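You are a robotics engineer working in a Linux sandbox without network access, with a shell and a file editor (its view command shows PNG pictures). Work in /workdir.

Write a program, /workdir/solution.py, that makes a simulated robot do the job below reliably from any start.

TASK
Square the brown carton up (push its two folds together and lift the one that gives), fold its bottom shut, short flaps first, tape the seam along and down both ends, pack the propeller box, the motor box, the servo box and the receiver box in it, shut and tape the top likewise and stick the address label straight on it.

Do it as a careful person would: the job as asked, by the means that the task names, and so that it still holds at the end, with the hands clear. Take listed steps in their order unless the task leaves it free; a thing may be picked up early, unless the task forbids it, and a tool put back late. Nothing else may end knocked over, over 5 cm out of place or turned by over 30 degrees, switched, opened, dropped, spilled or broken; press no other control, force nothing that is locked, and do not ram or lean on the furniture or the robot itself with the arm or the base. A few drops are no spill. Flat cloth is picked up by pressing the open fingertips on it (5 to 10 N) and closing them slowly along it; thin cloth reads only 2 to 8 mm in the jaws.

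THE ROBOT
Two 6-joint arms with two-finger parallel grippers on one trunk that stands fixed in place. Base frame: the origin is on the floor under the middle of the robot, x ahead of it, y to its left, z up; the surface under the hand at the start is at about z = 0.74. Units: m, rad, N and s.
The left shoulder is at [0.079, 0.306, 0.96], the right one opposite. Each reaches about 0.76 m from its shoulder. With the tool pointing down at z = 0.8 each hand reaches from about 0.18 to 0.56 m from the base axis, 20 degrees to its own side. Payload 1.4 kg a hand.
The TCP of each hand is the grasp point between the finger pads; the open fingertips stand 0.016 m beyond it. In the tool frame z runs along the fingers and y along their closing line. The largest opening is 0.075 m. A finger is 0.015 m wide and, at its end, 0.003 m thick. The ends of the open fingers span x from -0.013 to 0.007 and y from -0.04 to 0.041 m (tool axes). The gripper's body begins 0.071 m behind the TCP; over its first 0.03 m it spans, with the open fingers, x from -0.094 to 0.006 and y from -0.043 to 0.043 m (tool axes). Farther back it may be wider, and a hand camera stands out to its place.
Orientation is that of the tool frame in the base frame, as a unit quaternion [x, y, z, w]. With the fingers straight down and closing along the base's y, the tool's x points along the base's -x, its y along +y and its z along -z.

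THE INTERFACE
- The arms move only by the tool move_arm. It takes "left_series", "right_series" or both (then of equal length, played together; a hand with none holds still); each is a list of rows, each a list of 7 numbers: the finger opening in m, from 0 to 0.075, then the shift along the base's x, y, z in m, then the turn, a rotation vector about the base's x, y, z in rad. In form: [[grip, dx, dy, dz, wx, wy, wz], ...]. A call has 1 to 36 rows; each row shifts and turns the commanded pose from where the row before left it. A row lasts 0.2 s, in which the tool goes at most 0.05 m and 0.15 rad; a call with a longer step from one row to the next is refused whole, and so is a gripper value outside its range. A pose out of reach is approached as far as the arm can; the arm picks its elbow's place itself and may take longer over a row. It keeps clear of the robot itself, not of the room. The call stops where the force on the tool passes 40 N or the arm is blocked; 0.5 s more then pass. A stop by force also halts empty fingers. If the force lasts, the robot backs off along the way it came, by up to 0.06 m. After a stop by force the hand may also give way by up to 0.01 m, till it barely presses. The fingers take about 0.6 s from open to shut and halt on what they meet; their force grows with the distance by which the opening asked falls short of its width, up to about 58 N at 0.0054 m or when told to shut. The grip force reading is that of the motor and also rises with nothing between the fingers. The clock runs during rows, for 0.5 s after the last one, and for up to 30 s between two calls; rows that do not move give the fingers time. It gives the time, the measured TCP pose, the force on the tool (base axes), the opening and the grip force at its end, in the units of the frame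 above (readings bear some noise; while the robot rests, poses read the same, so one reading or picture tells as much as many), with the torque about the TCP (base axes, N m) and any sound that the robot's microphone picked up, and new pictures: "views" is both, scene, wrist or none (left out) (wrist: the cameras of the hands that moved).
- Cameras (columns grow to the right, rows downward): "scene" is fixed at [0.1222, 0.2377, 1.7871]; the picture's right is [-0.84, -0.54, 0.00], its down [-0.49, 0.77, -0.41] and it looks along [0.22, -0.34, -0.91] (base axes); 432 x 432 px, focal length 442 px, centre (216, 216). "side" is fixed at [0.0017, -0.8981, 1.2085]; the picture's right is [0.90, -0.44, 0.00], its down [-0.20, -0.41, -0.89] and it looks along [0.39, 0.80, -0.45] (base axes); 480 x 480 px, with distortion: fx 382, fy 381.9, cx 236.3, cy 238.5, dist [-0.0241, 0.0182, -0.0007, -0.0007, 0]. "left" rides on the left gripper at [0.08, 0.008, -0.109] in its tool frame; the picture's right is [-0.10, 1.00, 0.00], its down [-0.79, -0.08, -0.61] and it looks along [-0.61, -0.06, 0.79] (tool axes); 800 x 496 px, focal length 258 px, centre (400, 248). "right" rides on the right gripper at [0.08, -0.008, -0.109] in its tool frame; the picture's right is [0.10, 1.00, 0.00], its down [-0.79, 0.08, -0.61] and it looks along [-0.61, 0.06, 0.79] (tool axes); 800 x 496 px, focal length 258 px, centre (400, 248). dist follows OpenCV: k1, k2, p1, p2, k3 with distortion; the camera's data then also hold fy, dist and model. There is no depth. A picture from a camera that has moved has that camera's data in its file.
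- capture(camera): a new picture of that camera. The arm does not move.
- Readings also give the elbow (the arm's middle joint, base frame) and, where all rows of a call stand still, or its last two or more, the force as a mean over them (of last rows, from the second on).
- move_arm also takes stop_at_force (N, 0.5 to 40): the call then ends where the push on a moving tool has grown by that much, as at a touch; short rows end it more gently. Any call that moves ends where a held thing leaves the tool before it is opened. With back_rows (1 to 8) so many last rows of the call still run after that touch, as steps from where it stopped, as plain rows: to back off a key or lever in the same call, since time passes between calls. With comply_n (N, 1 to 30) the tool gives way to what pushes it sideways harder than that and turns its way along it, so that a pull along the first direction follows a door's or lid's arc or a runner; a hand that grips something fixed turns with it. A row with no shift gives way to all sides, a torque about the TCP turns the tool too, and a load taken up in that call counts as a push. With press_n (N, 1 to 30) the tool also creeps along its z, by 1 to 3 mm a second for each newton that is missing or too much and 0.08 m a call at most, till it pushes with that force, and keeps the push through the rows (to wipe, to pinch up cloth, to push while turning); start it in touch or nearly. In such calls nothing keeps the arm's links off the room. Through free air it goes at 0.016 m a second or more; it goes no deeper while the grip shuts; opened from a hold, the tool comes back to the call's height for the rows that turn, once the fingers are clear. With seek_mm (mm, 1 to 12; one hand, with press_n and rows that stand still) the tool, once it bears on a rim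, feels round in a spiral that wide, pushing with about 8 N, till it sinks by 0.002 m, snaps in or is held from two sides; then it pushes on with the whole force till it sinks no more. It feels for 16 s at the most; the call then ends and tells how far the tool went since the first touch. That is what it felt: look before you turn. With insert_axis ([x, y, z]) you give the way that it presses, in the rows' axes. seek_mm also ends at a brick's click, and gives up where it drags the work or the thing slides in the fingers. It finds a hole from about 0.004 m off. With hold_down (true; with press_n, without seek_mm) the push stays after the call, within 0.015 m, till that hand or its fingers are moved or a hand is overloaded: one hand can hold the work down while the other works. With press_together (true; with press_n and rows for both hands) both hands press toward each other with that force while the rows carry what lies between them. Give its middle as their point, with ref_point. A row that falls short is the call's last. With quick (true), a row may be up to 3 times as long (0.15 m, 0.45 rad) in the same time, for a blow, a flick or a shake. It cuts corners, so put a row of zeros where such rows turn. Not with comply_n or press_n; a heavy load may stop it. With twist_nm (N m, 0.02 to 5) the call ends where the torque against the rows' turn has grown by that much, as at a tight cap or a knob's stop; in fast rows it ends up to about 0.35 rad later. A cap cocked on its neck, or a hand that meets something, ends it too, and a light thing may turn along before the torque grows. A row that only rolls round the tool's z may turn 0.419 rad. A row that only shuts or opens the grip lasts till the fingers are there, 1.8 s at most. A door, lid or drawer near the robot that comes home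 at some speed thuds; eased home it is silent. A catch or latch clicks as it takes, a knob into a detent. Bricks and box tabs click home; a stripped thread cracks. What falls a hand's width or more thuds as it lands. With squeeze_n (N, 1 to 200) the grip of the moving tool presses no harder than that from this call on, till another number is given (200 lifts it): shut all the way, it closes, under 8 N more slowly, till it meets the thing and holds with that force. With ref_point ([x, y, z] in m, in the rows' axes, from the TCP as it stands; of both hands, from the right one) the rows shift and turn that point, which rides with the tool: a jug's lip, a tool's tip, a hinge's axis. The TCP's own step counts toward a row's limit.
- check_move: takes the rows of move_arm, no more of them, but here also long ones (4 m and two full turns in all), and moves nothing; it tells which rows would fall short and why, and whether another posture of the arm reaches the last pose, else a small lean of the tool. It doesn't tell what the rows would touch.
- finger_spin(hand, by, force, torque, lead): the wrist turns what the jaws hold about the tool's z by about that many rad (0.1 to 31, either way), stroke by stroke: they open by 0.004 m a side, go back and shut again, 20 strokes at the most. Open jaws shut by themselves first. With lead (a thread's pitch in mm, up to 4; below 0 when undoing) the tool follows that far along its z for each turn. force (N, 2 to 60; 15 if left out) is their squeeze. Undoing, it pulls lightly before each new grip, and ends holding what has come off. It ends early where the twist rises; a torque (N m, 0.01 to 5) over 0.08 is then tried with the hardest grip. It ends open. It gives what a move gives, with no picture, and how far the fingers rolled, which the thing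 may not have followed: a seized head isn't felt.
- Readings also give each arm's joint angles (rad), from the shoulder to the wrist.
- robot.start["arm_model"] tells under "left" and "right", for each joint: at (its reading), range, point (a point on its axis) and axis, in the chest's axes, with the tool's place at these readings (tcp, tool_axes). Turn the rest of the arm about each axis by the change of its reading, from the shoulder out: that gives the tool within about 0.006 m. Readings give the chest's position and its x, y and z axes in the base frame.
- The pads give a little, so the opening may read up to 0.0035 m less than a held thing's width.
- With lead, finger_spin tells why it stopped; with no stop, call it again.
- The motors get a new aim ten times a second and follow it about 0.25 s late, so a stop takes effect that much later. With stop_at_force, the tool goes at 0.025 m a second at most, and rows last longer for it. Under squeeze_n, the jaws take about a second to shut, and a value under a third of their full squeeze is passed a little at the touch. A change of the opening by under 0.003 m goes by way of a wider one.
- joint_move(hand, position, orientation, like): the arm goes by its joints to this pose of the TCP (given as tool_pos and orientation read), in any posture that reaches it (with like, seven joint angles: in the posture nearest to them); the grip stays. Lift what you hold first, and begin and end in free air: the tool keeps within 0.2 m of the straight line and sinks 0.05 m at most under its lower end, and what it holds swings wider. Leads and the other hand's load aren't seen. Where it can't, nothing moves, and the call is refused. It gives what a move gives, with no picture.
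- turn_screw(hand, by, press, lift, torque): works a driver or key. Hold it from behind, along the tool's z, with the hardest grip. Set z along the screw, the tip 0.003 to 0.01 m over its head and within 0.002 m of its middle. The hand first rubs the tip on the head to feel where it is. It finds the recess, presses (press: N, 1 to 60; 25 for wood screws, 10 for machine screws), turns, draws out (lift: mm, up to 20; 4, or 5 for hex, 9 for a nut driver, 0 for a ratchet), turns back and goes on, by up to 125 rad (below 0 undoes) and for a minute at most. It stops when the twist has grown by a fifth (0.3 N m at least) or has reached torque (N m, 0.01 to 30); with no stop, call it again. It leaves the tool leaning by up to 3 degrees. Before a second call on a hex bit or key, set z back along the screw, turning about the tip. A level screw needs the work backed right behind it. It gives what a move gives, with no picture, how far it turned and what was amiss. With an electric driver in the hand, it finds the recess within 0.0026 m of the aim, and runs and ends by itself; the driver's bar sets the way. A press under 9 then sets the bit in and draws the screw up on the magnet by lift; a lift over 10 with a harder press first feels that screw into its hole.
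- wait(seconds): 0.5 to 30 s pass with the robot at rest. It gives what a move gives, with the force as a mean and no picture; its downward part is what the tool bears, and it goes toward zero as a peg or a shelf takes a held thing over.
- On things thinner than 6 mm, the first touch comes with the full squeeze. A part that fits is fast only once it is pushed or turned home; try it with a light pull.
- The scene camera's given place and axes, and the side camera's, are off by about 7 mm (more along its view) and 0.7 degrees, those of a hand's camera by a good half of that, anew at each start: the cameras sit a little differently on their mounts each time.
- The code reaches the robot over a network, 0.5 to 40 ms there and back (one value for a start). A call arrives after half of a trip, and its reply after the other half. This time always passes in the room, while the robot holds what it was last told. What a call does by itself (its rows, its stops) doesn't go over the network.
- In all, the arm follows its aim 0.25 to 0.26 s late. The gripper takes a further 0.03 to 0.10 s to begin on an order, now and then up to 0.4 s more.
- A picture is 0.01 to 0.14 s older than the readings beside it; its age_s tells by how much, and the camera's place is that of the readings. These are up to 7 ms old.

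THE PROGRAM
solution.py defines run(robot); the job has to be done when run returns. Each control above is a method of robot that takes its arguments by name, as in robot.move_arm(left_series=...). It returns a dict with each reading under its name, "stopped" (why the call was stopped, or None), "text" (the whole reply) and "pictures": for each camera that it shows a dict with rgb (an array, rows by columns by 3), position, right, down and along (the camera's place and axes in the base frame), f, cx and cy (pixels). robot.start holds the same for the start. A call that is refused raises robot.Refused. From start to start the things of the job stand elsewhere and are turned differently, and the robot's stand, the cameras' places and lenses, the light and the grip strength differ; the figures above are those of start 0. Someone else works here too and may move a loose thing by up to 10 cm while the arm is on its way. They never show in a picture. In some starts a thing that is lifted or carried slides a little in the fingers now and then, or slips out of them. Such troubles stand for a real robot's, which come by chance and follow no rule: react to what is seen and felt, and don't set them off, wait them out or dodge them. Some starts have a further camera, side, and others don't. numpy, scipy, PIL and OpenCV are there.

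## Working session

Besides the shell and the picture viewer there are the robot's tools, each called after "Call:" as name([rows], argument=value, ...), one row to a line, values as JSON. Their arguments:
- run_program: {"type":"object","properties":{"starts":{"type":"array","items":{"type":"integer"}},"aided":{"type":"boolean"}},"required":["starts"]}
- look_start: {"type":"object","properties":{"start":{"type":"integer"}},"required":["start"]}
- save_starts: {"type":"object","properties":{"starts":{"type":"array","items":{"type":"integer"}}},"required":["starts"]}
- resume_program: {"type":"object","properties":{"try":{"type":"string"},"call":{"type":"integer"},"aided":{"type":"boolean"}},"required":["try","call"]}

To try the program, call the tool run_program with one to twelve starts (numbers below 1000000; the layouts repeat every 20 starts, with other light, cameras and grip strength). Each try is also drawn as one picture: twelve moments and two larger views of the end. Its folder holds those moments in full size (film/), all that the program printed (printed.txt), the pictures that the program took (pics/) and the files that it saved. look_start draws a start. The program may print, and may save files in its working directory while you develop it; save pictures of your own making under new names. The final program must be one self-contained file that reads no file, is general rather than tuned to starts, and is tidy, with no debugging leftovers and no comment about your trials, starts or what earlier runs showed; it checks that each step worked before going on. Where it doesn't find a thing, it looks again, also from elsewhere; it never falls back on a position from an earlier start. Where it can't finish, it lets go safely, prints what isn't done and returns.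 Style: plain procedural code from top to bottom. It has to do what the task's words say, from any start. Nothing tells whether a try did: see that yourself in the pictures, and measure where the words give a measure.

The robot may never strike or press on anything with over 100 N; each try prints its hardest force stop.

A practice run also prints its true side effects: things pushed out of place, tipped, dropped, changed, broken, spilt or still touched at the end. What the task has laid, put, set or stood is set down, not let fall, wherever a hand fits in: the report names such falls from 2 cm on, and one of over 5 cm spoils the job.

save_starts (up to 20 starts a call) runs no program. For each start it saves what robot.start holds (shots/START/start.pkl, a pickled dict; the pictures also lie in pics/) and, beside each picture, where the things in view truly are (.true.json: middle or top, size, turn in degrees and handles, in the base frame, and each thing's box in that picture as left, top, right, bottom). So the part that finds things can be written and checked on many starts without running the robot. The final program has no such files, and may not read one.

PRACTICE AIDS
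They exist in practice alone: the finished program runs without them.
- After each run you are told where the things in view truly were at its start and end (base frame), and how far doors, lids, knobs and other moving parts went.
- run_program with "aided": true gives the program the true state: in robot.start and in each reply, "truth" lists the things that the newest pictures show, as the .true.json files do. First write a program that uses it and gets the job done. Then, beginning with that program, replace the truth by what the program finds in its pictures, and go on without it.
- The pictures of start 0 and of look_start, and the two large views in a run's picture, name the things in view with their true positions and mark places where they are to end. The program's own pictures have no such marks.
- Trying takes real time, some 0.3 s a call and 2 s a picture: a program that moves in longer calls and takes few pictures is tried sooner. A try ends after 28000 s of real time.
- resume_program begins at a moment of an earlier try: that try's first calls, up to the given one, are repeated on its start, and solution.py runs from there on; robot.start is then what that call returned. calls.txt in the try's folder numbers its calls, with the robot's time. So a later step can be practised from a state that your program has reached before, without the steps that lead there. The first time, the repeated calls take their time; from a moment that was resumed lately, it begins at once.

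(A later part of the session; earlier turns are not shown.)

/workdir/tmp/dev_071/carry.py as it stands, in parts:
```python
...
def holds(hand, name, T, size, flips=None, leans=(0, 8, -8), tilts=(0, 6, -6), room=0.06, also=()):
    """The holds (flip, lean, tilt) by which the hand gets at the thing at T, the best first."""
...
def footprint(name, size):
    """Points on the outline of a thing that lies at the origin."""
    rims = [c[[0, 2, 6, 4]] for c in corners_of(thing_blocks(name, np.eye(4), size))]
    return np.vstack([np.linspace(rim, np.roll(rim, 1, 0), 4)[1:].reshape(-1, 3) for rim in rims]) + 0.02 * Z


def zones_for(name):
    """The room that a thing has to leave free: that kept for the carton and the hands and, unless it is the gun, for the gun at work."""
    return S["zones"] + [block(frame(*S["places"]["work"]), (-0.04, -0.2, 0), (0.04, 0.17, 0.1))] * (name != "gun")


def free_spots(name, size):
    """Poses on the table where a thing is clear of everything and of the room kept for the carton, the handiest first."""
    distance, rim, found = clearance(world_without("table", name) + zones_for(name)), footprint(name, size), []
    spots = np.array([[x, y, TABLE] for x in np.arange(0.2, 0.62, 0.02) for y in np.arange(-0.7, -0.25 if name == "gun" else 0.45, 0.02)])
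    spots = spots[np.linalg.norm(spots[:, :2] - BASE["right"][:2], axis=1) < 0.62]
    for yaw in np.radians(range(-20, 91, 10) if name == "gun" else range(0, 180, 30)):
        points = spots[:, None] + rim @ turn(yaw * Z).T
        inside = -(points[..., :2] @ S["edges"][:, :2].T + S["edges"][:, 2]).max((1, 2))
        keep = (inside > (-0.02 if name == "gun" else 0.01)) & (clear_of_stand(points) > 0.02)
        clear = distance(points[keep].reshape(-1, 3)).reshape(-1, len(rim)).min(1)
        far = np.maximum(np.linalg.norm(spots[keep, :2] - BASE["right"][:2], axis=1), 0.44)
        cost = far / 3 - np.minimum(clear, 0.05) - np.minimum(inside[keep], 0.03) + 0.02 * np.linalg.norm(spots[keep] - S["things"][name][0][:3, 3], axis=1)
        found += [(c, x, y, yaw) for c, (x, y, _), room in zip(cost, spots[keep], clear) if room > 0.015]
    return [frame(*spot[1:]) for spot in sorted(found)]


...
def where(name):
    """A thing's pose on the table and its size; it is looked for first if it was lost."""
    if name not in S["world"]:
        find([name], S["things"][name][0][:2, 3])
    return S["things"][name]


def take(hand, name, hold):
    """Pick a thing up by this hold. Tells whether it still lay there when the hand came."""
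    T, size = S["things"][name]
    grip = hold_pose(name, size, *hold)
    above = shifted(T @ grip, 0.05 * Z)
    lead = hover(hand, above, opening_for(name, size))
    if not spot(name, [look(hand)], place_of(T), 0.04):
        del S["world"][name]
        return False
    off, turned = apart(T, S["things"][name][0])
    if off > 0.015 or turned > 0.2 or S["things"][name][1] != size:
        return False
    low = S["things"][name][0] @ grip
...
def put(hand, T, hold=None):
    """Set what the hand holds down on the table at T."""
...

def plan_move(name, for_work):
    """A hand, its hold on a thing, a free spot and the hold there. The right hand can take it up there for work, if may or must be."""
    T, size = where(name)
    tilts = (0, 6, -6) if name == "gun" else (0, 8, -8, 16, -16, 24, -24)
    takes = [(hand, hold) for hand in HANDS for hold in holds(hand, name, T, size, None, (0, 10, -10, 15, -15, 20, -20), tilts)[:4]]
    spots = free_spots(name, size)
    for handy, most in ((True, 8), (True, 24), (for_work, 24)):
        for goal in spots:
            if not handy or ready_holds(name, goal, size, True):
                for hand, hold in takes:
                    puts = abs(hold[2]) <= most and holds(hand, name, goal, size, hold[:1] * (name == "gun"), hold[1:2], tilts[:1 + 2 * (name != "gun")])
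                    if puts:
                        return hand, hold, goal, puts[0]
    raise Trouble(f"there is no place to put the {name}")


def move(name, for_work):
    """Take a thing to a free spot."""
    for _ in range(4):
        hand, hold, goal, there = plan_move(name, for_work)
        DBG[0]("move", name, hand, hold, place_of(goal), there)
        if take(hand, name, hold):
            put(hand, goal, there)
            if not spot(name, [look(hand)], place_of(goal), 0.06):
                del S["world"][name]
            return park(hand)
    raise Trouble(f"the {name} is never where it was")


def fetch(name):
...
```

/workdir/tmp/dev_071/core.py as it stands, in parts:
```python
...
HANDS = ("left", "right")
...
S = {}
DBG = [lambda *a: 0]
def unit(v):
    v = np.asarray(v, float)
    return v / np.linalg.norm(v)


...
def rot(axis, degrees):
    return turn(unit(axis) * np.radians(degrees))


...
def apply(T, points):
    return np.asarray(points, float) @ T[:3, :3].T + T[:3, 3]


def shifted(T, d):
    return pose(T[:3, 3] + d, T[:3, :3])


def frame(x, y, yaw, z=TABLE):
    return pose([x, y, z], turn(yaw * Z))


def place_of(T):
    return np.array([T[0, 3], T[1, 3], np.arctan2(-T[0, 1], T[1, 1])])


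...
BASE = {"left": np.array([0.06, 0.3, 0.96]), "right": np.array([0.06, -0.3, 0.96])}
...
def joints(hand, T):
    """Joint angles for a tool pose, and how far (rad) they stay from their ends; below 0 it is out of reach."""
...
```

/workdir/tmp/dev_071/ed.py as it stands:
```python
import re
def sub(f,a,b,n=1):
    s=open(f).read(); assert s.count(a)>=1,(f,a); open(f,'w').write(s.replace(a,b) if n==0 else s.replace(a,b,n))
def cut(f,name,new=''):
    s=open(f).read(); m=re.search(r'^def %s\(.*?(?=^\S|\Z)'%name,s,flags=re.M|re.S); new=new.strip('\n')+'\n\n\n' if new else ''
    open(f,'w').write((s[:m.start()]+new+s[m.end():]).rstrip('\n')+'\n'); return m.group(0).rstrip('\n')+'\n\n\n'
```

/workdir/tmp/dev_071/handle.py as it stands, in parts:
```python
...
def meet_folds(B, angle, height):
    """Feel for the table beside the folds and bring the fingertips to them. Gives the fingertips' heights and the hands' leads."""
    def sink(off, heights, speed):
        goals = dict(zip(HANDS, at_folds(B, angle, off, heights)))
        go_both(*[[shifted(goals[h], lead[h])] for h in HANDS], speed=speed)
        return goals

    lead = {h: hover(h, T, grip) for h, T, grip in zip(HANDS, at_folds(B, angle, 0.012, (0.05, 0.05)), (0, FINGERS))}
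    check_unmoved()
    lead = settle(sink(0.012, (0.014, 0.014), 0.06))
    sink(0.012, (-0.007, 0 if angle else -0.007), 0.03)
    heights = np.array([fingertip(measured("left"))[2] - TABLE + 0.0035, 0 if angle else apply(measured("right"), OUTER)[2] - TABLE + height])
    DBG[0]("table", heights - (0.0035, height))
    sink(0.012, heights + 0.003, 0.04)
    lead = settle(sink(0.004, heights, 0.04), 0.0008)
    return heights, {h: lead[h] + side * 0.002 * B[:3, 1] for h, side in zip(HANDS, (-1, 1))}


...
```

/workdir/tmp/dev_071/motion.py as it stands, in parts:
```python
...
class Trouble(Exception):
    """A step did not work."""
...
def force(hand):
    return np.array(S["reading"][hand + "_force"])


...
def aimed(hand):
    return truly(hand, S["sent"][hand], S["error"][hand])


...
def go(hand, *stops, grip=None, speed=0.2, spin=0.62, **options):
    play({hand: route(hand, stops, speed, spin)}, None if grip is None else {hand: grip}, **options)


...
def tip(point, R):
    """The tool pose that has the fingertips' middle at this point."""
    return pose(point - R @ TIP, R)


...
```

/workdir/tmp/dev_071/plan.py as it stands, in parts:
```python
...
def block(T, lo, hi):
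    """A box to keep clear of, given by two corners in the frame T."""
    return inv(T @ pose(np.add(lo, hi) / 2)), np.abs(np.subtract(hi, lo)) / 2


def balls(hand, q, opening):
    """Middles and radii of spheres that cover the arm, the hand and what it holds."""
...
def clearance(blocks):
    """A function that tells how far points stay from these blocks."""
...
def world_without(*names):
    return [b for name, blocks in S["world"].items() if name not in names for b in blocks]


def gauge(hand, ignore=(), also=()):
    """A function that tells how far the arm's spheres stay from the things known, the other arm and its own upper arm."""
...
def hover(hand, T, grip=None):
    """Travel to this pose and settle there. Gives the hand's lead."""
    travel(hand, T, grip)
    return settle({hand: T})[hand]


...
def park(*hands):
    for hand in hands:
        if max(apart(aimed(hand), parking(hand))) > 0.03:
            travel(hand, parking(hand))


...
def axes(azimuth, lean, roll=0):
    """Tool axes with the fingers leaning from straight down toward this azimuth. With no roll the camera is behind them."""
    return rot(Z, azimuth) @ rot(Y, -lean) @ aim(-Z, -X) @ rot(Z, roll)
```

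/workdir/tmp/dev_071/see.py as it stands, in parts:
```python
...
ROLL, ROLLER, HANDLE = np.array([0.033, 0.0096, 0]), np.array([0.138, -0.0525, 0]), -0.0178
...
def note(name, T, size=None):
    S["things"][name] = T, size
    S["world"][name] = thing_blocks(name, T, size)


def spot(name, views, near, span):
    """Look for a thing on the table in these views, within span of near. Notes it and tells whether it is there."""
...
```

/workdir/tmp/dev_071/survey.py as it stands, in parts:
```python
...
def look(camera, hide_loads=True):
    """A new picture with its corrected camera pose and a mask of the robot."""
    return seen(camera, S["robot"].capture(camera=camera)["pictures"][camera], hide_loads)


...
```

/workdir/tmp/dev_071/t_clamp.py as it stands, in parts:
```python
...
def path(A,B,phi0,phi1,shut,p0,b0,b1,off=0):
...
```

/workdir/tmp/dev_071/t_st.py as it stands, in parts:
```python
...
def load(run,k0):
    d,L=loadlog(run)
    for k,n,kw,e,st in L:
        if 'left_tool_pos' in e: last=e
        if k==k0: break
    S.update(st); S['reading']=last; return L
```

```bash
cd /workdir/dev; ./G 071_start63 82 88; ./G 071_start61 | grep -n "table" | head; for r in ../runs/071_start*/; do grep -h "sink<meet_folds" $r/log.txt | sed -n 2p | cut -c1-120; grep -h -B3 "> table" $r/log.txt | grep -v pic | cut -c1-130 | head -5; done
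```

```text
#82 t=155 settle<hover R e=-3,-1,-1 a=1 F=1,-1,-0 g=45.3 
#83 t=156 settle<hover R e=-3,-1,-2 a=1 F=2,-1,-2 g=45.3 
  > bare 0
#85 t=157 sink<meet_folds L e=-2,-1,4 a=1 F=-1,0,2 g=0.0 R e=-5,3,1 a=1 F=-1,0,2 g=45.3 
#86 t=158 settle<meet_folds L e=-2,-1,2 a=1 F=-4,2,1 g=0.0 R e=0,0,2 a=1 F=-1,0,1 g=45.3 
#87 t=159 settle<meet_folds R e=-0,0,1 a=0 F=1,1,-0 g=45.3 
#88 t=160 sink<meet_folds L e=-2,-2,11 a=1 F=0,-0,3 g=0.0 R e=-3,3,16 a=3 F=-1,-2,3 g=45.0  STOP row 4 (right hand): passed its limit at 53 N (the readings are from after the stop)
Trouble: stopped in row 4 (right hand): the force on the tool passed its limit at 53 N (the readings are from after the stop); the commanded pose is now the measured one
  > TROUBLE stopped in row 4 (right hand): the force on the tool passed its limit at 53 N (the readings are from after the stop); the commanded pose is now the measured one @ play<go_both<sink<meet_folds<open_u
24:129  > table [-0.002 -0.   ]
27:155  > table [-0.002 -0.001]
#129 t=204 sink<meet_folds L e=-2,0,5 a=0 F=-1,2,11 g=0.3 R e=-4,-0,8 a=2 F=3,-8,23 g=44.6 
#127 t=202 sink<meet_folds L e=-2,1,1 a=0 F=-0,-0,2 g=0.3 R e=-3,-1,1 a=1 F=-0,-0,0 g=45.3 
#128 t=203 settle<meet_folds L e=-1,1,0 a=0 F=-3,0,1 g=0.3 
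#129 t=204 sink<meet_folds L e=-2,0,5 a=0 F=-1,2,11 g=0.3 R e=-4,-0,8 a=2 F=3,-8,23 g=44.6 
  > table [-0.002 -0.   ]
--
#113 t=173 sink<meet_folds L e=-4,0,7 a=1 F=-8,9,25 g=0.0 R e=-1,1,8 a=1 F=-1,-7,23 g=44.6 
#111 t=171 settle<meet_folds L e=-1,0,1 a=1 F=-1,-0,1 g=0.0 
#112 t=172 settle<meet_folds L e=-2,1,-0 a=1 F=2,-0,0 g=0.0 
#113 t=173 sink<meet_folds L e=-4,0,7 a=1 F=-8,9,25 g=0.0 R e=-1,1,8 a=1 F=-1,-7,23 g=44.6 
  > table [-0.001 -0.   ]
--
#88 t=160 sink<meet_folds L e=-2,-2,11 a=1 F=0,-0,3 g=0.0 R e=-3,3,16 a=3 F=-1,-2,3 g=45.0  STOP row 4 (right hand): pas
#139 t=233 sink<meet_folds L e=-2,0,7 a=1 F=1,2,12 g=0.1 R e=-4,0,8 a=1 F=2,-5,17 g=44.2 
#137 t=230 settle<meet_folds L e=0,0,0 a=1 F=1,-1,-0 g=0.1 R e=-2,-2,-1 a=1 F=-0,-1,0 g=44.8 
#138 t=231 settle<meet_folds R e=-1,-3,-2 a=1 F=0,-1,-0 g=44.8 
#139 t=233 sink<meet_folds L e=-2,0,7 a=1 F=1,2,12 g=0.1 R e=-4,0,8 a=1 F=2,-5,17 g=44.2 
  > table [-0.001  0.002]
--
#129 t=210 sink<meet_folds L e=-1,-1,4 a=0 F=-1,4,10 g=0.0 R e=-1,3,11 a=1 F=2,-3,14 g=45.1 
#127 t=208 sink<meet_folds L e=-1,0,0 a=1 F=-0,1,2 g=0.0 R e=-0,1,3 a=1 F=0,0,1 g=45.2 
#128 t=208 settle<meet_folds R e=0,1,3 a=1 F=-2,2,1 g=45.2 
#129 t=210 sink<meet_folds L e=-1,-1,4 a=0 F=-1,4,10 g=0.0 R e=-1,3,11 a=1 F=2,-3,14 g=45.1 
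  > table [-0.003  0.001]
#106 t=174 sink<meet_folds L e=-4,1,8 a=1 F=-4,2,8 g=0.1 R e=-2,0,7 a=0 F=-0,-2,11 g=45.2 
#104 t=172 sink<meet_folds L e=-3,0,4 a=1 F=-0,0,2 g=0.1 R e=-5,-1,2 a=1 F=-0,-1,1 g=45.6 
#105 t=172 settle<meet_folds L e=-3,1,3 a=1 F=-6,2,0 g=0.1 R e=-4,-1,0 a=1 F=-2,2,1 g=45.6 
#106 t=174 sink<meet_folds L e=-4,1,8 a=1 F=-4,2,8 g=0.1 R e=-2,0,7 a=0 F=-0,-2,11 g=45.2 
  > table [-0.004 -0.001]
#104 t=174 sink<meet_folds L e=-2,1,9 a=1 F=-2,4,14 g=0.1 R e=-3,-0,9 a=1 F=1,-5,20 g=44.4 
  > bare 0
#103 t=173 sink<meet_folds L e=-1,2,4 a=1 F=0,1,1 g=0.1 R e=-2,-1,2 a=1 F=0,-0,1 g=45.1 
#104 t=174 sink<meet_folds L e=-2,1,9 a=1 F=-2,4,14 g=0.1 R e=-3,-0,9 a=1 F=1,-5,20 g=44.4 
  > table [-0.001  0.001]
--
#129 t=195 sink<meet_folds L e=-1,2,5 a=0 F=2,2,13 g=0.0 R e=-4,2,13 a=2 F=7,-7,20 g=44.4 
#127 t=193 settle<meet_folds L e=-0,3,-0 a=1 F=-3,1,1 g=0.0 R e=-1,-0,1 a=0 F=-1,-0,2 g=44.9 
#128 t=194 settle<meet_folds R e=-0,-0,-0 a=0 F=1,1,-0 g=44.9 
#129 t=195 sink<meet_folds L e=-1,2,5 a=0 F=2,2,13 g=0.0 R e=-4,2,13 a=2 F=7,-7,20 g=44.4 
  > table [-0.002  0.005]
--
#109 t=173 sink<meet_folds L e=-4,1,7 a=1 F=-8,7,17 g=0.0 R e=-2,-2,8 a=0 F=-2,-2,14 g=44.8 
#107 t=171 sink<meet_folds L e=-3,2,1 a=1 F=-0,-1,1 g=0.0 R e=-3,-1,1 a=1 F=-1,-0,1 g=45.0 
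#108 t=172 settle<meet_folds L e=-2,2,0 a=1 F=-4,2,2 g=0.0 
#109 t=173 sink<meet_folds L e=-4,1,7 a=1 F=-8,7,17 g=0.0 R e=-2,-2,8 a=0 F=-2,-2,14 g=44.8 
  > table [-0.001  0.001]
#131 t=204 sink<meet_folds L e=-1,2,7 a=1 F=-1,4,9 g=0.2 R e=-2,1,12 a=1 F=2,-4,18 g=45.2 
#129 t=202 sink<meet_folds L e=-1,2,3 a=1 F=1,-0,1 g=0.2 R e=-1,0,3 a=1 F=-0,-0,1 g=45.5 
#130 t=202 settle<meet_folds R e=-1,0,3 a=1 F=-2,2,1 g=45.5 
#131 t=204 sink<meet_folds L e=-1,2,7 a=1 F=-1,4,9 g=0.2 R e=-2,1,12 a=1 F=2,-4,18 g=45.2 
  > table [-0.002  0.002]
#104 t=175 sink<meet_folds L e=-2,1,7 a=1 F=-1,4,18 g=0.0 R e=-3,0,7 a=1 F=-3,-10,27 g=44.9 
#102 t=173 sink<meet_folds L e=-2,3,2 a=1 F=-0,0,1 g=0.0 R e=-3,-0,-0 a=1 F=-0,0,2 g=45.2 
#103 t=174 settle<meet_folds L e=-2,3,1 a=1 F=-2,0,1 g=0.0 R e=-2,-1,-1 a=1 F=-1,1,2 g=45.2 
#104 t=175 sink<meet_folds L e=-2,1,7 a=1 F=-1,4,18 g=0.0 R e=-3,0,7 a=1 F=-3,-10,27 g=44.9 
  > table [-0.002  0.   ]
```

```bash
cd /workdir/dev; ./G 071_start75 | tail -42 | cut -c1-200; ls ../runs/071_start75/pics | tail -12; cat ../runs/071_start75/calls.txt | wc -l
```

```text
230  > spot gun [ 0.469 -0.394  0.681] 0.65 0.88 [0.002 0.002 0.005] | err [2. 3.] -0 z 0.029 age 0
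233  > shut gun 0.0217
243  > grip [-0.001 -0.001  0.001] 0.9636
#246 t=458 roll<tape_on R e=22,-25,-4 a=15 F=6,-10,-2 g=21.7  !['rip']
248  > show tape starts mid 0.386 -0.130 0.136 yaw -56 tilt 90 BB=90 FB=90 LB=94 LW=88 RB=90
#250 t=460 roll<tape_on R e=22,-25,-7 a=15 F=4,-7,-6 g=21.7  !['rip']
#251 t=461 roll<tape_on R e=16,-20,1 a=10 F=5,-5,-2 g=21.7  !['rip']
#255 t=467 roll<tape_on R e=3,2,17 a=3 F=0,-1,7 g=21.7  !['rip']
#256 t=470 roll<tape_on R e=8,2,25 a=6 F=1,-0,4 g=21.7  !['rip']
#257 t=471 roll<tape_on R e=8,2,28 a=6 F=1,-1,4 g=21.7  !['rip']
#260 t=480 roll<tape_off R e=3,2,19 a=4 F=2,-1,3 g=21.7  !['rip, rip, rip']
#261 t=484 roll<tape_off R e=1,-7,1 a=5 F=0,-2,2 g=21.7  !['rip, rip']
#266 t=494 roll<tape_off R e=1,-6,1 a=5 F=1,-3,1 g=21.7  !['rip']
#267 t=495 roll<tape_off R e=-1,-4,1 a=5 F=0,-3,2 g=21.7  !['rip']
#271 t=500 roll<tape_off R e=-11,29,-1 a=16 F=-5,6,-2 g=21.7  !['rip']
#273 t=502 roll<tape_off R e=-11,29,2 a=16 F=-7,7,1 g=21.8  !['rip']
275  > show tape down mid 0.385 -0.131 0.136 yaw -56 tilt 90 BB=90 FB=90 LB=94 LW=88 RB=91
#280 t=515 roll<tape_off R e=-2,1,-7 a=1 F=-1,1,-6 g=21.7  !['snap']
#281 t=522 travel<hover R e=91,77,166 a=49 F=-1,0,-0 g=0.1  STOP row 28 (right hand): the held thing left the tool !['thud']
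281Trouble: stopped in row 28 (right hand): the held thing left the tool; the commanded pose is now the measured one
281  > TROUBLE stopped in row 28 (right hand): the held thing left the tool; the commanded pose is now the measured one @ play<travel<hover<put<put_away<tape_seam
283  > show trouble mid 0.393 -0.145 0.136 yaw -56 tilt 90 BB=90 FB=90 LB=93 RB=90
300  > carton 0.394 -0.144 yaw 33.6 sh -1 up [90 90 90 90] lo [1 2 0 0]  share 0.71 | TRUE mid 0.393 -0.145 0.136 yaw -56 tilt 90 BB=90 FB=90 LB=93 LW=88 RB=90
307  > carton 0.394 -0.143 yaw 33.6 sh -1 up [90 90 90 90] lo [1 2 0 0]  share 0.79 | TRUE mid 0.393 -0.145 0.136 yaw -56 tilt 90 BB=90 FB=90 LB=93 LW=88 RB=90
307  > taped [0. 0. 1.] 1.0
307  > taped [-0.554  0.833  0.   ] 1.0
307  > taped [ 0.554 -0.833 -0.   ] None
310  > taped [ 0.554 -0.833 -0.   ] 1.0
311== MARK 6 turn the carton over: call 311 t=574 wall 834 cpu 72
315  > spot gun [ 0.603 -0.359  2.03 ] 1.01 0.85 [0.001 0.001 0.005] | err [-1.  3.] -1 z 0.029 age 0
315Trouble: there is no place to put the gun
315  > TROUBLE there is no place to put the gun @ plan_move<move<make_room<turn_over<attempt
317  > show trouble yaw -56 tilt 90 FB=90 RB=90
334  > carton 0.393 -0.143 yaw 33.6 sh -1 up [90 90 90 90] lo [2 2 0 0]  share 0.77 | TRUE mid 0.393 -0.145 0.136 yaw -56 tilt 90 BB=90 FB=90 LB=93 LW=88 RB=90
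334Trouble: there is no place to put the gun
334  > TROUBLE there is no place to put the gun @ plan_move<move<make_room<turn_over<attempt
336  > show trouble yaw -56 tilt 90 BB=90 FB=90 RB=90
353  > carton 0.393 -0.143 yaw 33.6 sh -1 up [90 90 90 90] lo [2 1 0 0]  share 0.78 | TRUE mid 0.393 -0.145 0.136 yaw -56 tilt 90 BB=90 FB=90 LB=93 LW=88 RB=90
353Trouble: there is no place to put the gun
353  > TROUBLE there is no place to put the gun @ plan_move<move<make_room<turn_over<attempt
355  > show trouble yaw -56 tilt 90 BB=90 FB=90 RB=90
367  > show end yaw -56 tilt 90 BB=90 FB=90 RB=90
384_right.json
384_right.png
387_scene.json
387_scene.png
388_scene.json
388_scene.png
389_side.json
389_side.png
400_scene.json
400_scene.png
401_side.json
401_side.png
367
```

```bash
cd /workdir/dev; ls ../runs/071_start75/pics | grep png | tail -32 | tr '\n' ' '; cat mont.py; cat ../runs/071_start75/calls.txt | sed -n 308,318p | cut -c1-150
```

```text
263_right.png 270_scene.png 276_right.png 280_scene.png 281_side.png 308_scene.png 309_side.png 316_scene.png 317_side.png 330_left.png 331_right.png 334_scene.png 337_left.png 338_right.png 341_scene.png 343_right.png 347_right.png 349_scene.png 350_scene.png 351_side.png 364_left.png 365_right.png 368_scene.png 369_scene.png 370_side.png 383_left.png 384_right.png 387_scene.png 388_scene.png 389_side.png 400_scene.png 401_side.png """mont.py RUN cols width item...  item = number[:x0,y0,x1,y1] ; wrist pictures are turned by 180 degrees"""
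import sys,glob
from PIL import Image, ImageDraw
run=sorted(glob.glob(f"/workdir/runs/*{sys.argv[1]}"))[-1] if "start" in sys.argv[1] else sorted(glob.glob(f"/workdir/runs/{int(sys.argv[1]):03d}_*"))[0] if sys.argv[1].isdigit() else sorted(glob.glob("/workdir/runs/*"))[-1]
cols=int(sys.argv[2]); W=int(sys.argv[3]); ims=[]
items=sys.argv[4:]
if len(items)==1 and items[0].split(':')[0] in('scene','side','left','right','all'):
    cam,_,cr=items[0].partition(':')
    items=[f.split('/')[-1][:-4]+':'+cr for f in sorted(glob.glob(run+'/p[0-9]*.png')) if (cam=='all' or cam in f.split('/')[-1]) and 'p000' not in f]
for it in items:
    n,_,crop=it.partition(':')
    fs=sorted(glob.glob(f'{run}/p{int(n):03d}_*.png')) if n.isdigit() else sorted(glob.glob(f'{run}/pics/{n}*.png')+glob.glob(f'{run}/{n}*.png'))
    for f in fs:
        im=Image.open(f).convert('RGB')
        if im.width==800: im=im.rotate(180)
        if crop: im=im.crop([int(v) for v in crop.split(',')])
        im=im.resize((W,int(im.height*W/im.width)),Image.LANCZOS)
        ImageDraw.Draw(im).text((3,3),f.split('/')[-1][:-4],fill=(255,255,0)); ims.append(im)
ims=ims or [Image.new("RGB",(W,20))]
rows=[ims[i:i+cols] for i in range(0,len(ims),cols)]
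M=Image.new('RGB',(W*cols,sum(max(i.height for i in r) for r in rows))); y=0
for r in rows:
    for k,i in enumerate(r): M.paste(i,(k*W,y))
    y+=max(i.height for i in r)
M.save('/workdir/tmp/m.png'); print(M.size)
308 569.5 s move_arm
309 569.5 s capture
310 572.9 s move_arm
311 573.9 s wait
312 575.9 s move_arm
313 575.9 s capture
314 577.8 s move_arm
315 577.9 s capture
316 581.8 s capture
317 581.9 s capture
318 582.6 s move_arm
```

```bash
cd /workdir/dev; python3 mont.py 071_start75 2 640 347_right 401_side 400_scene 343_right
```

```text
(1280, 1280)
```

View /workdir/tmp/m.png

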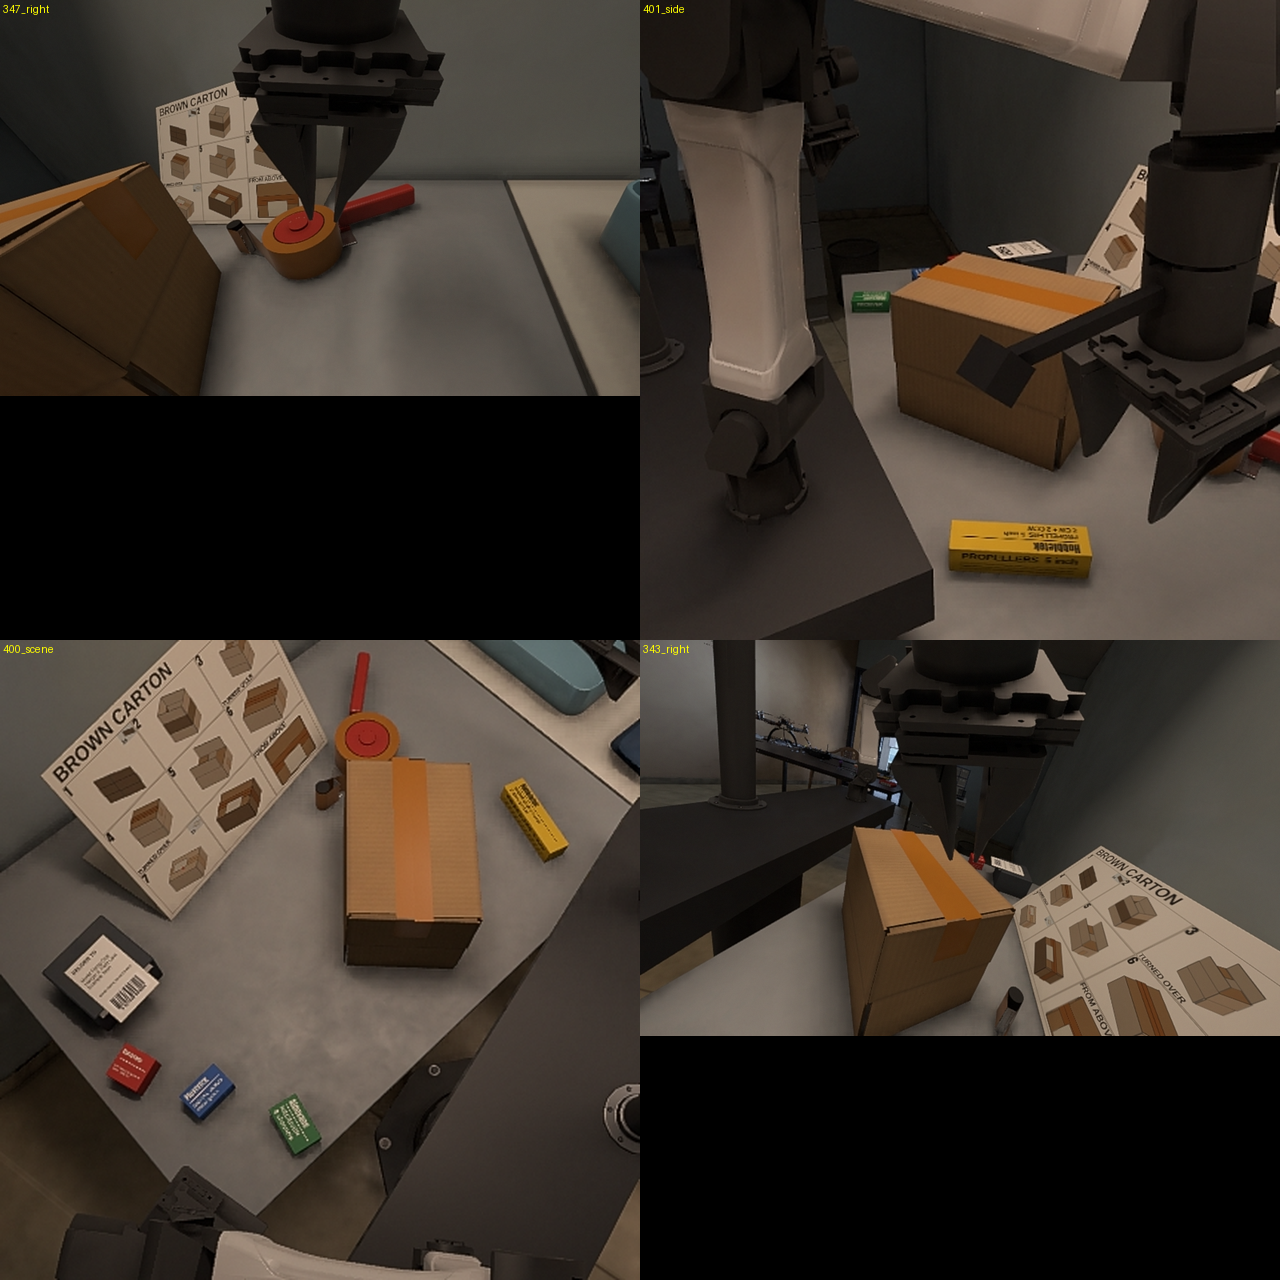

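```bash
cd /workdir/dev; cat > /tmp/e1.py <<'EOF'
import sys; sys.path.insert(0,'/workdir/dev')
from ed import *
sub('handle.py','''    sink(0.012, (-0.007, 0 if angle else -0.007), 0.03)
''','''    aims = np.array([0.007, 0 if angle else 0.007])
    for _ in range(6):
        free = np.array([force("left")[2] < 12, force("right")[2] < 12 and not angle])
        if free.any():
            aims -= 0.003 * free
            sink(0.012, aims, 0.03)
''')
cut('carry.py','zones_for','''def zones_for(name):
    """The room that a thing has to leave free: that kept for the carton and the hands and, unless it is the gun, for taking and working the gun."""
    for_gun = [block(frame(*S["places"]["work"]), (-0.04, -0.2, 0), (0.04, 0.17, 0.1)),
               block(S["things"]["gun"][0], (-0.09, HANDLE - 0.052, 0), (-0.04, HANDLE + 0.052, 0.1))]
    return S["zones"] + for_gun * (name != "gun")


def inside_table(points):
    return -(points[..., :2] @ S["edges"][:, :2].T + S["edges"][:, 2]).max((-2, -1))
''')
sub('carry.py','''-(points[..., :2] @ S["edges"][:, :2].T + S["edges"][:, 2]).max((1, 2))
        keep''','''inside_table(points)
        keep''')
sub('carry.py','''def plan_move(name, for_work):''','''def ways_to_take(name, T, size):
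    """The hands and holds by which a thing at T can be moved."""
    tilts = (0, 6, -6) if name == "gun" else (0, 8, -8, 16, -16, 24, -24)
    return [(hand, hold) for hand in HANDS for hold in holds(hand, name, T, size, None, (0, 10, -10, 15, -15, 20, -20), tilts)[:4]]


def pressing_pose(name, point, shift):
    """A hand and its pose with the fingertips on this point of a thing, from where it can go through this shift."""
    for lean in (0, 15, 30, 45):
        for roll in (0, 90, -90):
            for hand in HANDS:
                out, distance = point - BASE[hand], gauge(hand, ("table", name))
                T = tip(point, axes(np.degrees(np.arctan2(out[1], out[0])), lean, roll))
                postures = [joints(hand, shifted(T, d)) for d in (0.04 * Z, 0 * Z, shift / 2, shift)]
                if all(room > 0.08 and distance(*balls(hand, q, 0)).min() > 0.005 for q, room in postures):
                    return hand, T


def plan_slide(name):
    """A hand, its pose on top of a thing, and a short clear shift after which the thing can be taken."""
    T, size = S["things"][name]
    rim, distance = apply(T, footprint(name, size)), clearance(world_without("table", name))
    for shift in [rot(Z, azimuth) @ (length * X) for length in (0.06, 0.11, 0.16, 0.21) for azimuth in range(0, 360, 15)]:
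        clear = min(distance(rim + part * shift).min() for part in (0.25, 0.5, 0.75, 1))
        if clear >= min(0.015, distance(rim).min()) and inside_table(rim + shift) > min(0, inside_table(rim)):
            if all(ways_to_take(name, shifted(T, part * shift), size) for part in (0.7, 1)):
                point = apply(T, size[2] * Z) if size else apply(T, ROLL + 0.054 * Z) - 0.024 * unit(shift)
                found = pressing_pose(name, point, shift)
                if found:
                    return *found, shift
    raise Trouble(f"no hand gets at the {name}")


def slide(name):
    """Press on a thing that no hand can take, and slide it to where one can."""
    hand, start, shift = plan_slide(name)
    DBG[0]("slide", name, hand, start[:3, 3], start[:3, 2], shift)
    lead = hover(hand, shifted(start, 0.04 * Z), 0)
    for height in np.arange(0.009, -0.02, -0.003):
        go(hand, shifted(start, lead + height * Z), speed=0.05)
        if force(hand)[2] > 10:
            break
    note(name, shifted(S["things"][name][0], shift), S["things"][name][1])
    go(hand, shifted(aimed(hand), shift), speed=0.05)
    go(hand, shifted(start, lead + shift + 0.05 * Z), speed=0.08)
    check_place(hand, name)


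def check_place(hand, name):
    """Look where a thing has got to, and park the hand."""
    seen_there = spot(name, [look(hand)], place_of(S["things"][name][0]), 0.06)
    park(hand)
    if not seen_there:
        del S["world"][name]


def plan_move(name, for_work):''')
sub('carry.py','''    T, size = where(name)
    tilts = (0, 6, -6) if name == "gun" else (0, 8, -8, 16, -16, 24, -24)
    takes = [(hand, hold) for hand in HANDS for hold in holds(hand, name, T, size, None, (0, 10, -10, 15, -15, 20, -20), tilts)[:4]]
    spots = free_spots(name, size)
''','''    T, size = S["things"][name]
    takes, spots = ways_to_take(name, T, size), free_spots(name, size)
''')
sub('carry.py','''hold[1:2], tilts[:1 + 2 * (name != "gun")])''','''hold[1:2], (0,) if name == "gun" else (0, 8, -8))''')
cut('carry.py','move','''def move(name, for_work):
    """Take a thing to a free spot."""
    for _ in range(5):
        if ways_to_take(name, *where(name)):
            hand, hold, goal, there = plan_move(name, for_work)
            DBG[0]("move", name, hand, hold, place_of(goal), there)
            if take(hand, name, hold):
                put(hand, goal, there)
                return check_place(hand, name)
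        else:
            slide(name)
    raise Trouble(f"the {name} is never where it was")
''')
EOF
python3 /tmp/e1.py; cat t_st.py; cat > t_1.py <<'EOF'
from t_st import *
import time
load('071_start75',315)
print({k:place_of(v[0]) for k,v in S['things'].items()}, list(S['world']))
t=time.time(); print(plan_slide('gun'), time.time()-t)
EOF
python3 t_1.py; cat build.py | head -60
```

```text
from data import *
from main import *
np.set_printoptions(precision=3,suppress=True,linewidth=200)
def load(run,k0):
    d,L=loadlog(run)
    for k,n,kw,e,st in L:
        if 'left_tool_pos' in e: last=e
        if k==k0: break
    S.update(st); S['reading']=last; return L
{'gun': array([ 0.541, -0.361, -0.   ]), 'propeller box': array([ 0.28 , -0.38 ,  2.629]), 'motor box': array([0.554, 0.317, 0.09 ]), 'servo box': array([0.447, 0.283, 1.398]), 'receiver box': array([ 0.318,  0.247, -0.414]), 'label': array([ 0.645,  0.234, -0.09 ])} ['table', 'stand', 'leaflet', 'carton', 'motor box', 'servo box', 'receiver box', 'label', 'propeller box']
('right', array([[-0.128, -0.958,  0.257,  0.587],
       [-0.992,  0.123, -0.033, -0.37 ],
       [-0.   , -0.259, -0.966,  0.809],
       [ 0.   ,  0.   ,  0.   ,  1.   ]]), array([-0.042,  0.042,  0.   ])) 0.20561003684997559
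"""build.py [final | dev [RUN CALL [extra.py]]]: join the library into /workdir/solution.py."""
import sys,re
D='/workdir/dev/'
PARTS=[('core','Geometry and the arms'),('cam','Cameras'),('body',None),('motion','Moving'),('plan','Finding a free way'),('fit','Fitting outlines to pictures'),
       ('survey','Calibrating on the flat carton'),('see','Finding the things'),('carry','Picking up and putting down'),('handle','Opening and turning the carton'),
       ('flaps','Folding the flaps'),('tape','Taping'),('pack','Packing'),('label','The label'),('main','The job')]
def joined(debug):
    out=''
    for name,title in PARTS:
        s=open(D+name+'.py').read()
        s=re.sub(r'^from (%s) import \*\n'%'|'.join(p[0] for p in PARTS),'',s,flags=re.M).strip('\n')
        if not debug: s=re.sub(r'^ *DBG.*\n?','',s+'\n',flags=re.M).rstrip('\n')
        out+=('\n\n\n' if out else '')+(f'# {title}\n\n' if title and out else '')+s
    return out+'\n'
if __name__=='__main__':
    if sys.argv[1]=='final': s=joined(False)
    else:
        s=joined(True)+'\n\n'+open(D+'wrap.py').read()
        if len(sys.argv)>2: s+=f'\nRESUME=({sys.argv[2]!r},{int(sys.argv[3])})\n' if sys.argv[2]!='-' else ''
        if len(sys.argv)>4: s+='\n'+open(sys.argv[4]).read()
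    compile(s,'solution','exec'); open('/workdir/solution.py','w').write(s); print(len(s.splitlines()),'lines')
```

```bash
cd /workdir/dev; sed -i 's/,315)/,334)/' t_1.py; python3 t_1.py; cat wrap.py | cut -c1-220
```

```text
{'gun': array([ 0.603, -0.359,  2.03 ]), 'propeller box': array([ 0.28 , -0.38 ,  2.629]), 'motor box': array([0.554, 0.317, 0.09 ]), 'servo box': array([0.447, 0.283, 1.398]), 'receiver box': array([ 0.318,  0.247, -0.414]), 'label': array([ 0.645,  0.234, -0.09 ])} ['table', 'stand', 'leaflet', 'carton', 'motor box', 'servo box', 'receiver box', 'label', 'propeller box', 'gun']
('right', array([[-0.084, -0.962,  0.258,  0.597],
       [-0.996,  0.081, -0.022, -0.348],
       [-0.   , -0.259, -0.966,  0.809],
       [ 0.   ,  0.   ,  0.   ,  1.   ]]), array([-0.052,  0.03 ,  0.   ])) 0.5227372646331787
# ---- development wrapper ----
import pickle, time, sys, glob, traceback
np.set_printoptions(precision=3, suppress=True, linewidth=220)
RESUME=None; LAST=99; EXTRA=None
KNOWN=('stops so far','left_','right_','chest','truth','pictures','text','stopped','taken','left joints allow','right joints allow')
SKIP=('run','attempt','play','go','go_both','<lambda>','<genexpr>','<dictcomp>','<listcomp>','g','caller','dbg','look','pause')
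TRUE={}
def caller(n=2): return '<'.join([f.name for f in traceback.extract_stack() if f.name not in SKIP][::-1][:n])
class Logged:
    def __init__(s, robot):
        s.r=robot; s.out=open('log.txt','w',buffering=1); s.std=sys.stdout; sys.stdout=s.out; s.start=robot.start; s.Refused=robot.Refused; s.n=0; s.t0=time.time()
    def keep(s,name,kw,r):
        e={k:v for k,v in r.items() if k!='pictures'}
        e['pictures']={c:{k:v for k,v in p.items() if k!='rgb'} for c,p in r.get('pictures',{}).items()}
        if 'truth' in r: TRUE.update({t['name']:dict(t,call=s.n) for t in r['truth']})
        with open('log.pkl','ab') as f: pickle.dump((s.n,name,kw,e,{k:v for k,v in S.items() if k not in('robot','reading')}),f)
        for c,p in r.get('pictures',{}).items(): cv2.imwrite(f'p{s.n:03d}_{c}.png',p['rgb'][...,::-1],[cv2.IMWRITE_PNG_COMPRESSION,1])
    def __getattr__(s,name):
        f=getattr(s.r,name)
        def g(**kw):
            r=f(**kw); s.n+=1; s.keep(name,kw,r)
            if name=='capture': print(f'#{s.n} pic {kw["camera"]} {caller(1)}'); return r
            extra={k:v for k,v in r.items() if not (k=='t' or k.startswith(KNOWN))}
            out=f"#{s.n} t={r.get('t'):.0f} {caller()} "
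            for h in HANDS:
                if h+'_series' in kw or kw.get('hand')==h:
                    T=truly(h,as_read(h,r),S['error'][h]); A=aimed(h)
                    out+=f"{h[0].upper()} e={','.join('%.0f'%v for v in (T[:3,3]-A[:3,3])*1000)} a={np.degrees(apart(A,T)[1]):.0f} F={','.join('%.0f'%v for v in r[h+'_force'])} g={r[h+'_finger_gap']*1e3:.1f} "
            if r.get('stopped'): out+=' STOP '+str(r['stopped']).replace('the force on the tool ','').replace('stopped in ','').split(';')[0][:90]
            if extra: out+=' !'+str(list(extra.values()))[:200]
            print(out)
            return r
        return g
def true_carton(recent=4):
    T={k[13:]:t for k,t in TRUE.items() if k.startswith('brown carton') and t['call']>=S['robot'].n-recent}
    if not T: return ''
    out=''
    if '' in T and 'back wall' in T:
        f,b=np.array(T['']['centre']),np.array(T['back wall']['centre']); m=(f+b)/2; out+=f"mid {m[0]:.3f} {m[1]:.3f} {m[2]-TABLE:.3f} "
    if '' in T: out+=f"yaw {T['']['yaw']:.0f} tilt {T[''].get('tilt',0):.0f} "
    return out+' '.join(sorted(''.join(w[0] for w in k.split()[:2]).upper()+'=%.0f'%t['now'] for k,t in T.items() if 'now' in t and (abs(t['now'])>=1.5 if 'flap' in k else k=='left wall')))
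def state(x): return f"{x[0]:.3f} {x[1]:.3f} yaw {np.degrees(x[2]):.1f} sh {np.degrees(x[3]):.0f} up {np.degrees(x[4:8]).round().astype(int)} lo {np.degrees(x[8:12]).round().astype(int)} {'L' if x[12]>.5 else ''}"
def dbg(tag,*a):
    if tag=='carton': print('  > carton',state(a[0]) if a[0] is not None else None,'share %.2f'%a[1],'| TRUE',true_carton())
    elif tag=='guess': print('    guess',state(a[0]),'->',state(a[1]),'%.2f'%a[2])
    elif tag=='spot':
        t=TRUE.get({'label':'address label','gun':'red tape gun'}.get(a[0],a[0])); e=''
        if t:
            per={'label':180,'gun':360,'motor box':90}.get(a[0],180)
            e=f"| err {np.round((a[1][:2]-t['centre'][:2])*1e3)} {(np.degrees(a[1][2])-t['yaw']-90*(a[0]=='label')+per/2)%per-per/2:.0f} z {t['centre'][2]-TABLE:.3f} age {S['robot'].n-t['call']}"
        print('  > spot',a[0],a[1],'%.2f %.2f'%a[2:4],a[4],e)
    elif tag=='merit': pass
    elif tag=='show':
        for c in ('scene','side'):
            if c in S['mount']: S['robot'].capture(camera=c)
        print('  > show',a[0],true_carton(2))
    elif tag=='trouble':
        print('  > TROUBLE',sys.exc_info()[1],'@','<'.join([f.name for f in traceback.extract_tb(sys.exc_info()[2])][::-1][:6])); dbg('show','trouble')
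        print(f'call {S["robot"].n} trouble:',str(sys.exc_info()[1])[:90],'@','<'.join([f.name for f in traceback.extract_tb(sys.exc_info()[2]) if f.name not in SKIP+('require',)][::-1][:3]),file=S['robot'].std)
    else: print('  >',tag,*[np.round(v,4) if isinstance(v,(float,np.floating)) else str(v).replace('\n','') for v in a])
def run(robot):
    L=Logged(robot); DBG[0]=dbg; first=0
    try:
        if RESUME:
            with open(glob.glob(f'/workdir/runs/{RESUME[0]}*')[0]+'/log.pkl','rb') as f:
                while True:
                    e=pickle.load(f)
                    if e[0]==RESUME[1]: break
            S.update(e[4]); S.update(robot=L,reading=robot.start); L.n=RESUME[1]; first=S['step']
        else:
            begin(L); furnish(); S.update(packed=[], strips=[], tries=0, step=0)
        L.keep('start',{},robot.start)
        if EXTRA: return EXTRA()
        for k,(what,step,tries) in enumerate(STEPS):
            if first<=k<=LAST:
                S['step']=k; pause(0.5); print(f'== MARK {k} {what}: call {L.n} t={S["reading"]["t"]:.0f} wall {time.time()-L.t0:.0f} cpu {time.process_time():.0f}')
                if not attempt(step,tries):
                    print('NOT DONE',k,what,file=L.std); break
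        attempt(let_go,2); attempt(return_label,2); dbg('show','end')
        print('end: call',L.n,'t',S['reading']['t'],'wall %.0f'%(time.time()-L.t0),true_carton(),file=L.std)
    except Exception:
        print(traceback.format_exc()); print(traceback.format_exc()[-900:],file=L.std)
```

```bash
cd /workdir/dev; cat > /tmp/e1.py <<'EOF'
import sys; sys.path.insert(0,'/workdir/dev')
from ed import *
cut('carry.py','plan_slide','''def plan_slide(name):
    """A hand, its pose on top of a thing, and a short clear shift after which the thing can be taken."""
    T, size = S["things"][name]
    rim, distance = apply(T, footprint(name, size)), clearance(world_without("table", name))
    clear = lambda shift: distance(np.vstack(np.linspace(rim, rim + shift, 5)[1:])).min()
    shifts = [rot(Z, azimuth) @ (length * X) for length in (0.06, 0.11, 0.16, 0.21) for azimuth in range(0, 360, 15)]
    for shift in sorted(shifts, key=lambda shift: np.linalg.norm(shift) - 3 * min(clear(shift), 0.05)):
        if clear(shift) >= min(0.015, clear(0 * X)) and inside_table(rim + shift) > min(0, inside_table(rim)):
            if all(ways_to_take(name, shifted(T, part * shift), size) for part in (0.7, 1)):
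                point = apply(T, size[2] * Z) if size else apply(T, ROLL + 0.054 * Z) - 0.024 * unit(shift)
                found = pressing_pose(name, point, shift)
                if found:
                    return *found, shift
    raise Trouble(f"no hand gets at the {name}")
''')
EOF
python3 /tmp/e1.py; python3 t_1.py; echo "LAST=6" > ../tmp/x.py; python3 build.py dev 071_start75 311 ../tmp/x.py
```

```text
{'gun': array([ 0.603, -0.359,  2.03 ]), 'propeller box': array([ 0.28 , -0.38 ,  2.629]), 'motor box': array([0.554, 0.317, 0.09 ]), 'servo box': array([0.447, 0.283, 1.398]), 'receiver box': array([ 0.318,  0.247, -0.414]), 'label': array([ 0.645,  0.234, -0.09 ])} ['table', 'stand', 'leaflet', 'carton', 'motor box', 'servo box', 'receiver box', 'label', 'propeller box', 'gun']
('right', array([[-0.084, -0.962,  0.258,  0.597],
       [-0.996,  0.081, -0.022, -0.348],
       [-0.   , -0.259, -0.966,  0.809],
       [ 0.   ,  0.   ,  0.   ,  1.   ]]), array([-0.052,  0.03 ,  0.   ])) 0.2542145252227783
2376 lines
```

Call:
resume_program(try="071_start75", call=311, aided=true)

```text
start 75: the program ran to its end; ended at 768 s after 149 calls; force stops 0; side effects: none; picture: runs/072_start75/film.png
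truly, at the start (base frame, m): brown carton middle [0.367, 0.035, 0.742], turned -93.0 degrees; propeller box middle [0.571, -0.143, 0.757], turned -106.0 degrees; brown carton inside top [0.323, 0.037, 0.828], turned -93.0 degrees; motor box middle [0.554, 0.313, 0.76], turned -174.0 degrees; servo box middle [0.447, 0.278, 0.758], turned -99.0 degrees; receiver box middle [0.319, 0.244, 0.753], turned 156.0 degrees; address label middle [0.647, 0.23, 0.815], turned -95.0 degrees; brown carton back bottom flap middle [0.266, -0.13, 0.752], turned to 0.0 degrees (shut 90.0, open 0.0); brown carton back wall middle [0.359, -0.135, 0.752], turned to 178.0 degrees (shut 90.0, open 0.0); brown carton right bottom flap middle [0.268, -0.166, 0.745], turned to -0.0 degrees (shut 90.0, open 0.0); brown carton front bottom flap middle [0.273, 0.039, 0.742], turned to 0.0 degrees (shut 90.0, open 0.0); brown carton left bottom flap middle [0.279, 0.074, 0.749], turned to 0.0 degrees (shut 90.0, open 0.0); brown carton right wall middle [0.358, -0.17, 0.745], turned to 2.0 degrees (shut 90.0, open 0.0); brown carton left wall middle [0.369, 0.07, 0.749], turned to 2.0 degrees (shut 90.0, open 0.0); brown carton back top flap middle [0.453, -0.139, 0.752], turned to 0.0 degrees (shut 90.0, open 0.0); brown carton right top flap middle [0.448, -0.174, 0.745], turned to -0.0 degrees (shut 90.0, open 0.0)
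truly, at the end (base frame, m): brown carton middle [0.394, -0.163, 0.876], turned -36.0 degrees; brown carton inside top [0.445, -0.093, 0.921], turned -36.0 degrees; motor box middle [0.554, 0.313, 0.76], turned -174.0 degrees; servo box middle [0.447, 0.278, 0.758], turned -99.0 degrees; receiver box middle [0.319, 0.244, 0.753], turned 156.0 degrees; address label middle [0.647, 0.23, 0.815], turned -95.0 degrees; red tape gun middle [0.224, -0.51, 0.789], turned 179.0 degrees; folded t-shirt middle [0.063, -0.728, 0.769], turned 169.0 degrees; folded t-shirt middle [0.072, -0.732, 0.749], turned 166.0 degrees; washing basket middle [0.444, -0.752, 0.775], turned 167.0 degrees; brown carton front bottom flap middle [0.42, -0.128, 0.927], turned to 90.3 degrees (shut 90.0, open 0.0); brown carton front top flap middle [0.395, -0.162, 0.783], turned to 0.8 degrees (shut 90.0, open 0.0); brown carton right bottom flap middle [0.512, -0.14, 0.923], turned to 90.1 degrees (shut 90.0, open 0.0); brown carton right wall middle [0.546, -0.166, 0.876], turned to 88.0 degrees (shut 90.0, open 0.0)
truly, parts that move: brown carton back bottom flap turns from 90 (shut) to 0 (open) degrees: 0 at the start, -0.4 to 90.3 on the way, 90.3 at the end; brown carton back wall turns from 90 (shut) to 0 (open) degrees: 178 at the start, 45 to 178 on the way, 92 at the end; brown carton right bottom flap turns from 90 (shut) to 0 (open) degrees: -0 at the start, -1.1 to 144.5 on the way, 90.1 at the end; brown carton front bottom flap turns from 90 (shut) to 0 (open) degrees: 0 at the start, -1.5 to 90.4 on the way, 90.3 at the end; brown carton left bottom flap turns from 90 (shut) to 0 (open) degrees: 0 at the start, -20.9 to 154.4 on the way, 93.2 at the end; brown carton right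 wall turns from 90 (shut) to 0 (open) degrees: 2 at the start, 2 to 135 on the way, 88 at the end; brown carton left wall turns from 90 (shut) to 0 (open) degrees: 2 at the start, 2 to 135 on the way, 88 at the end; brown carton back top flap turns from 90 (shut) to 0 (open) degrees: 0 at the start, 0 to 1.7 on the way, 1 at the end
call 338 trouble: the gun is not found @ find<where<make_room
call 405 trouble: the propeller box is not found @ find<where<make_room
call 448 trouble: the propeller box is not found @ find<where<make_room
NOT DONE 6 turn the carton over
end: call 460 t 768.3 wall 238 yaw -36 tilt 90 FB=90 RB=90
```

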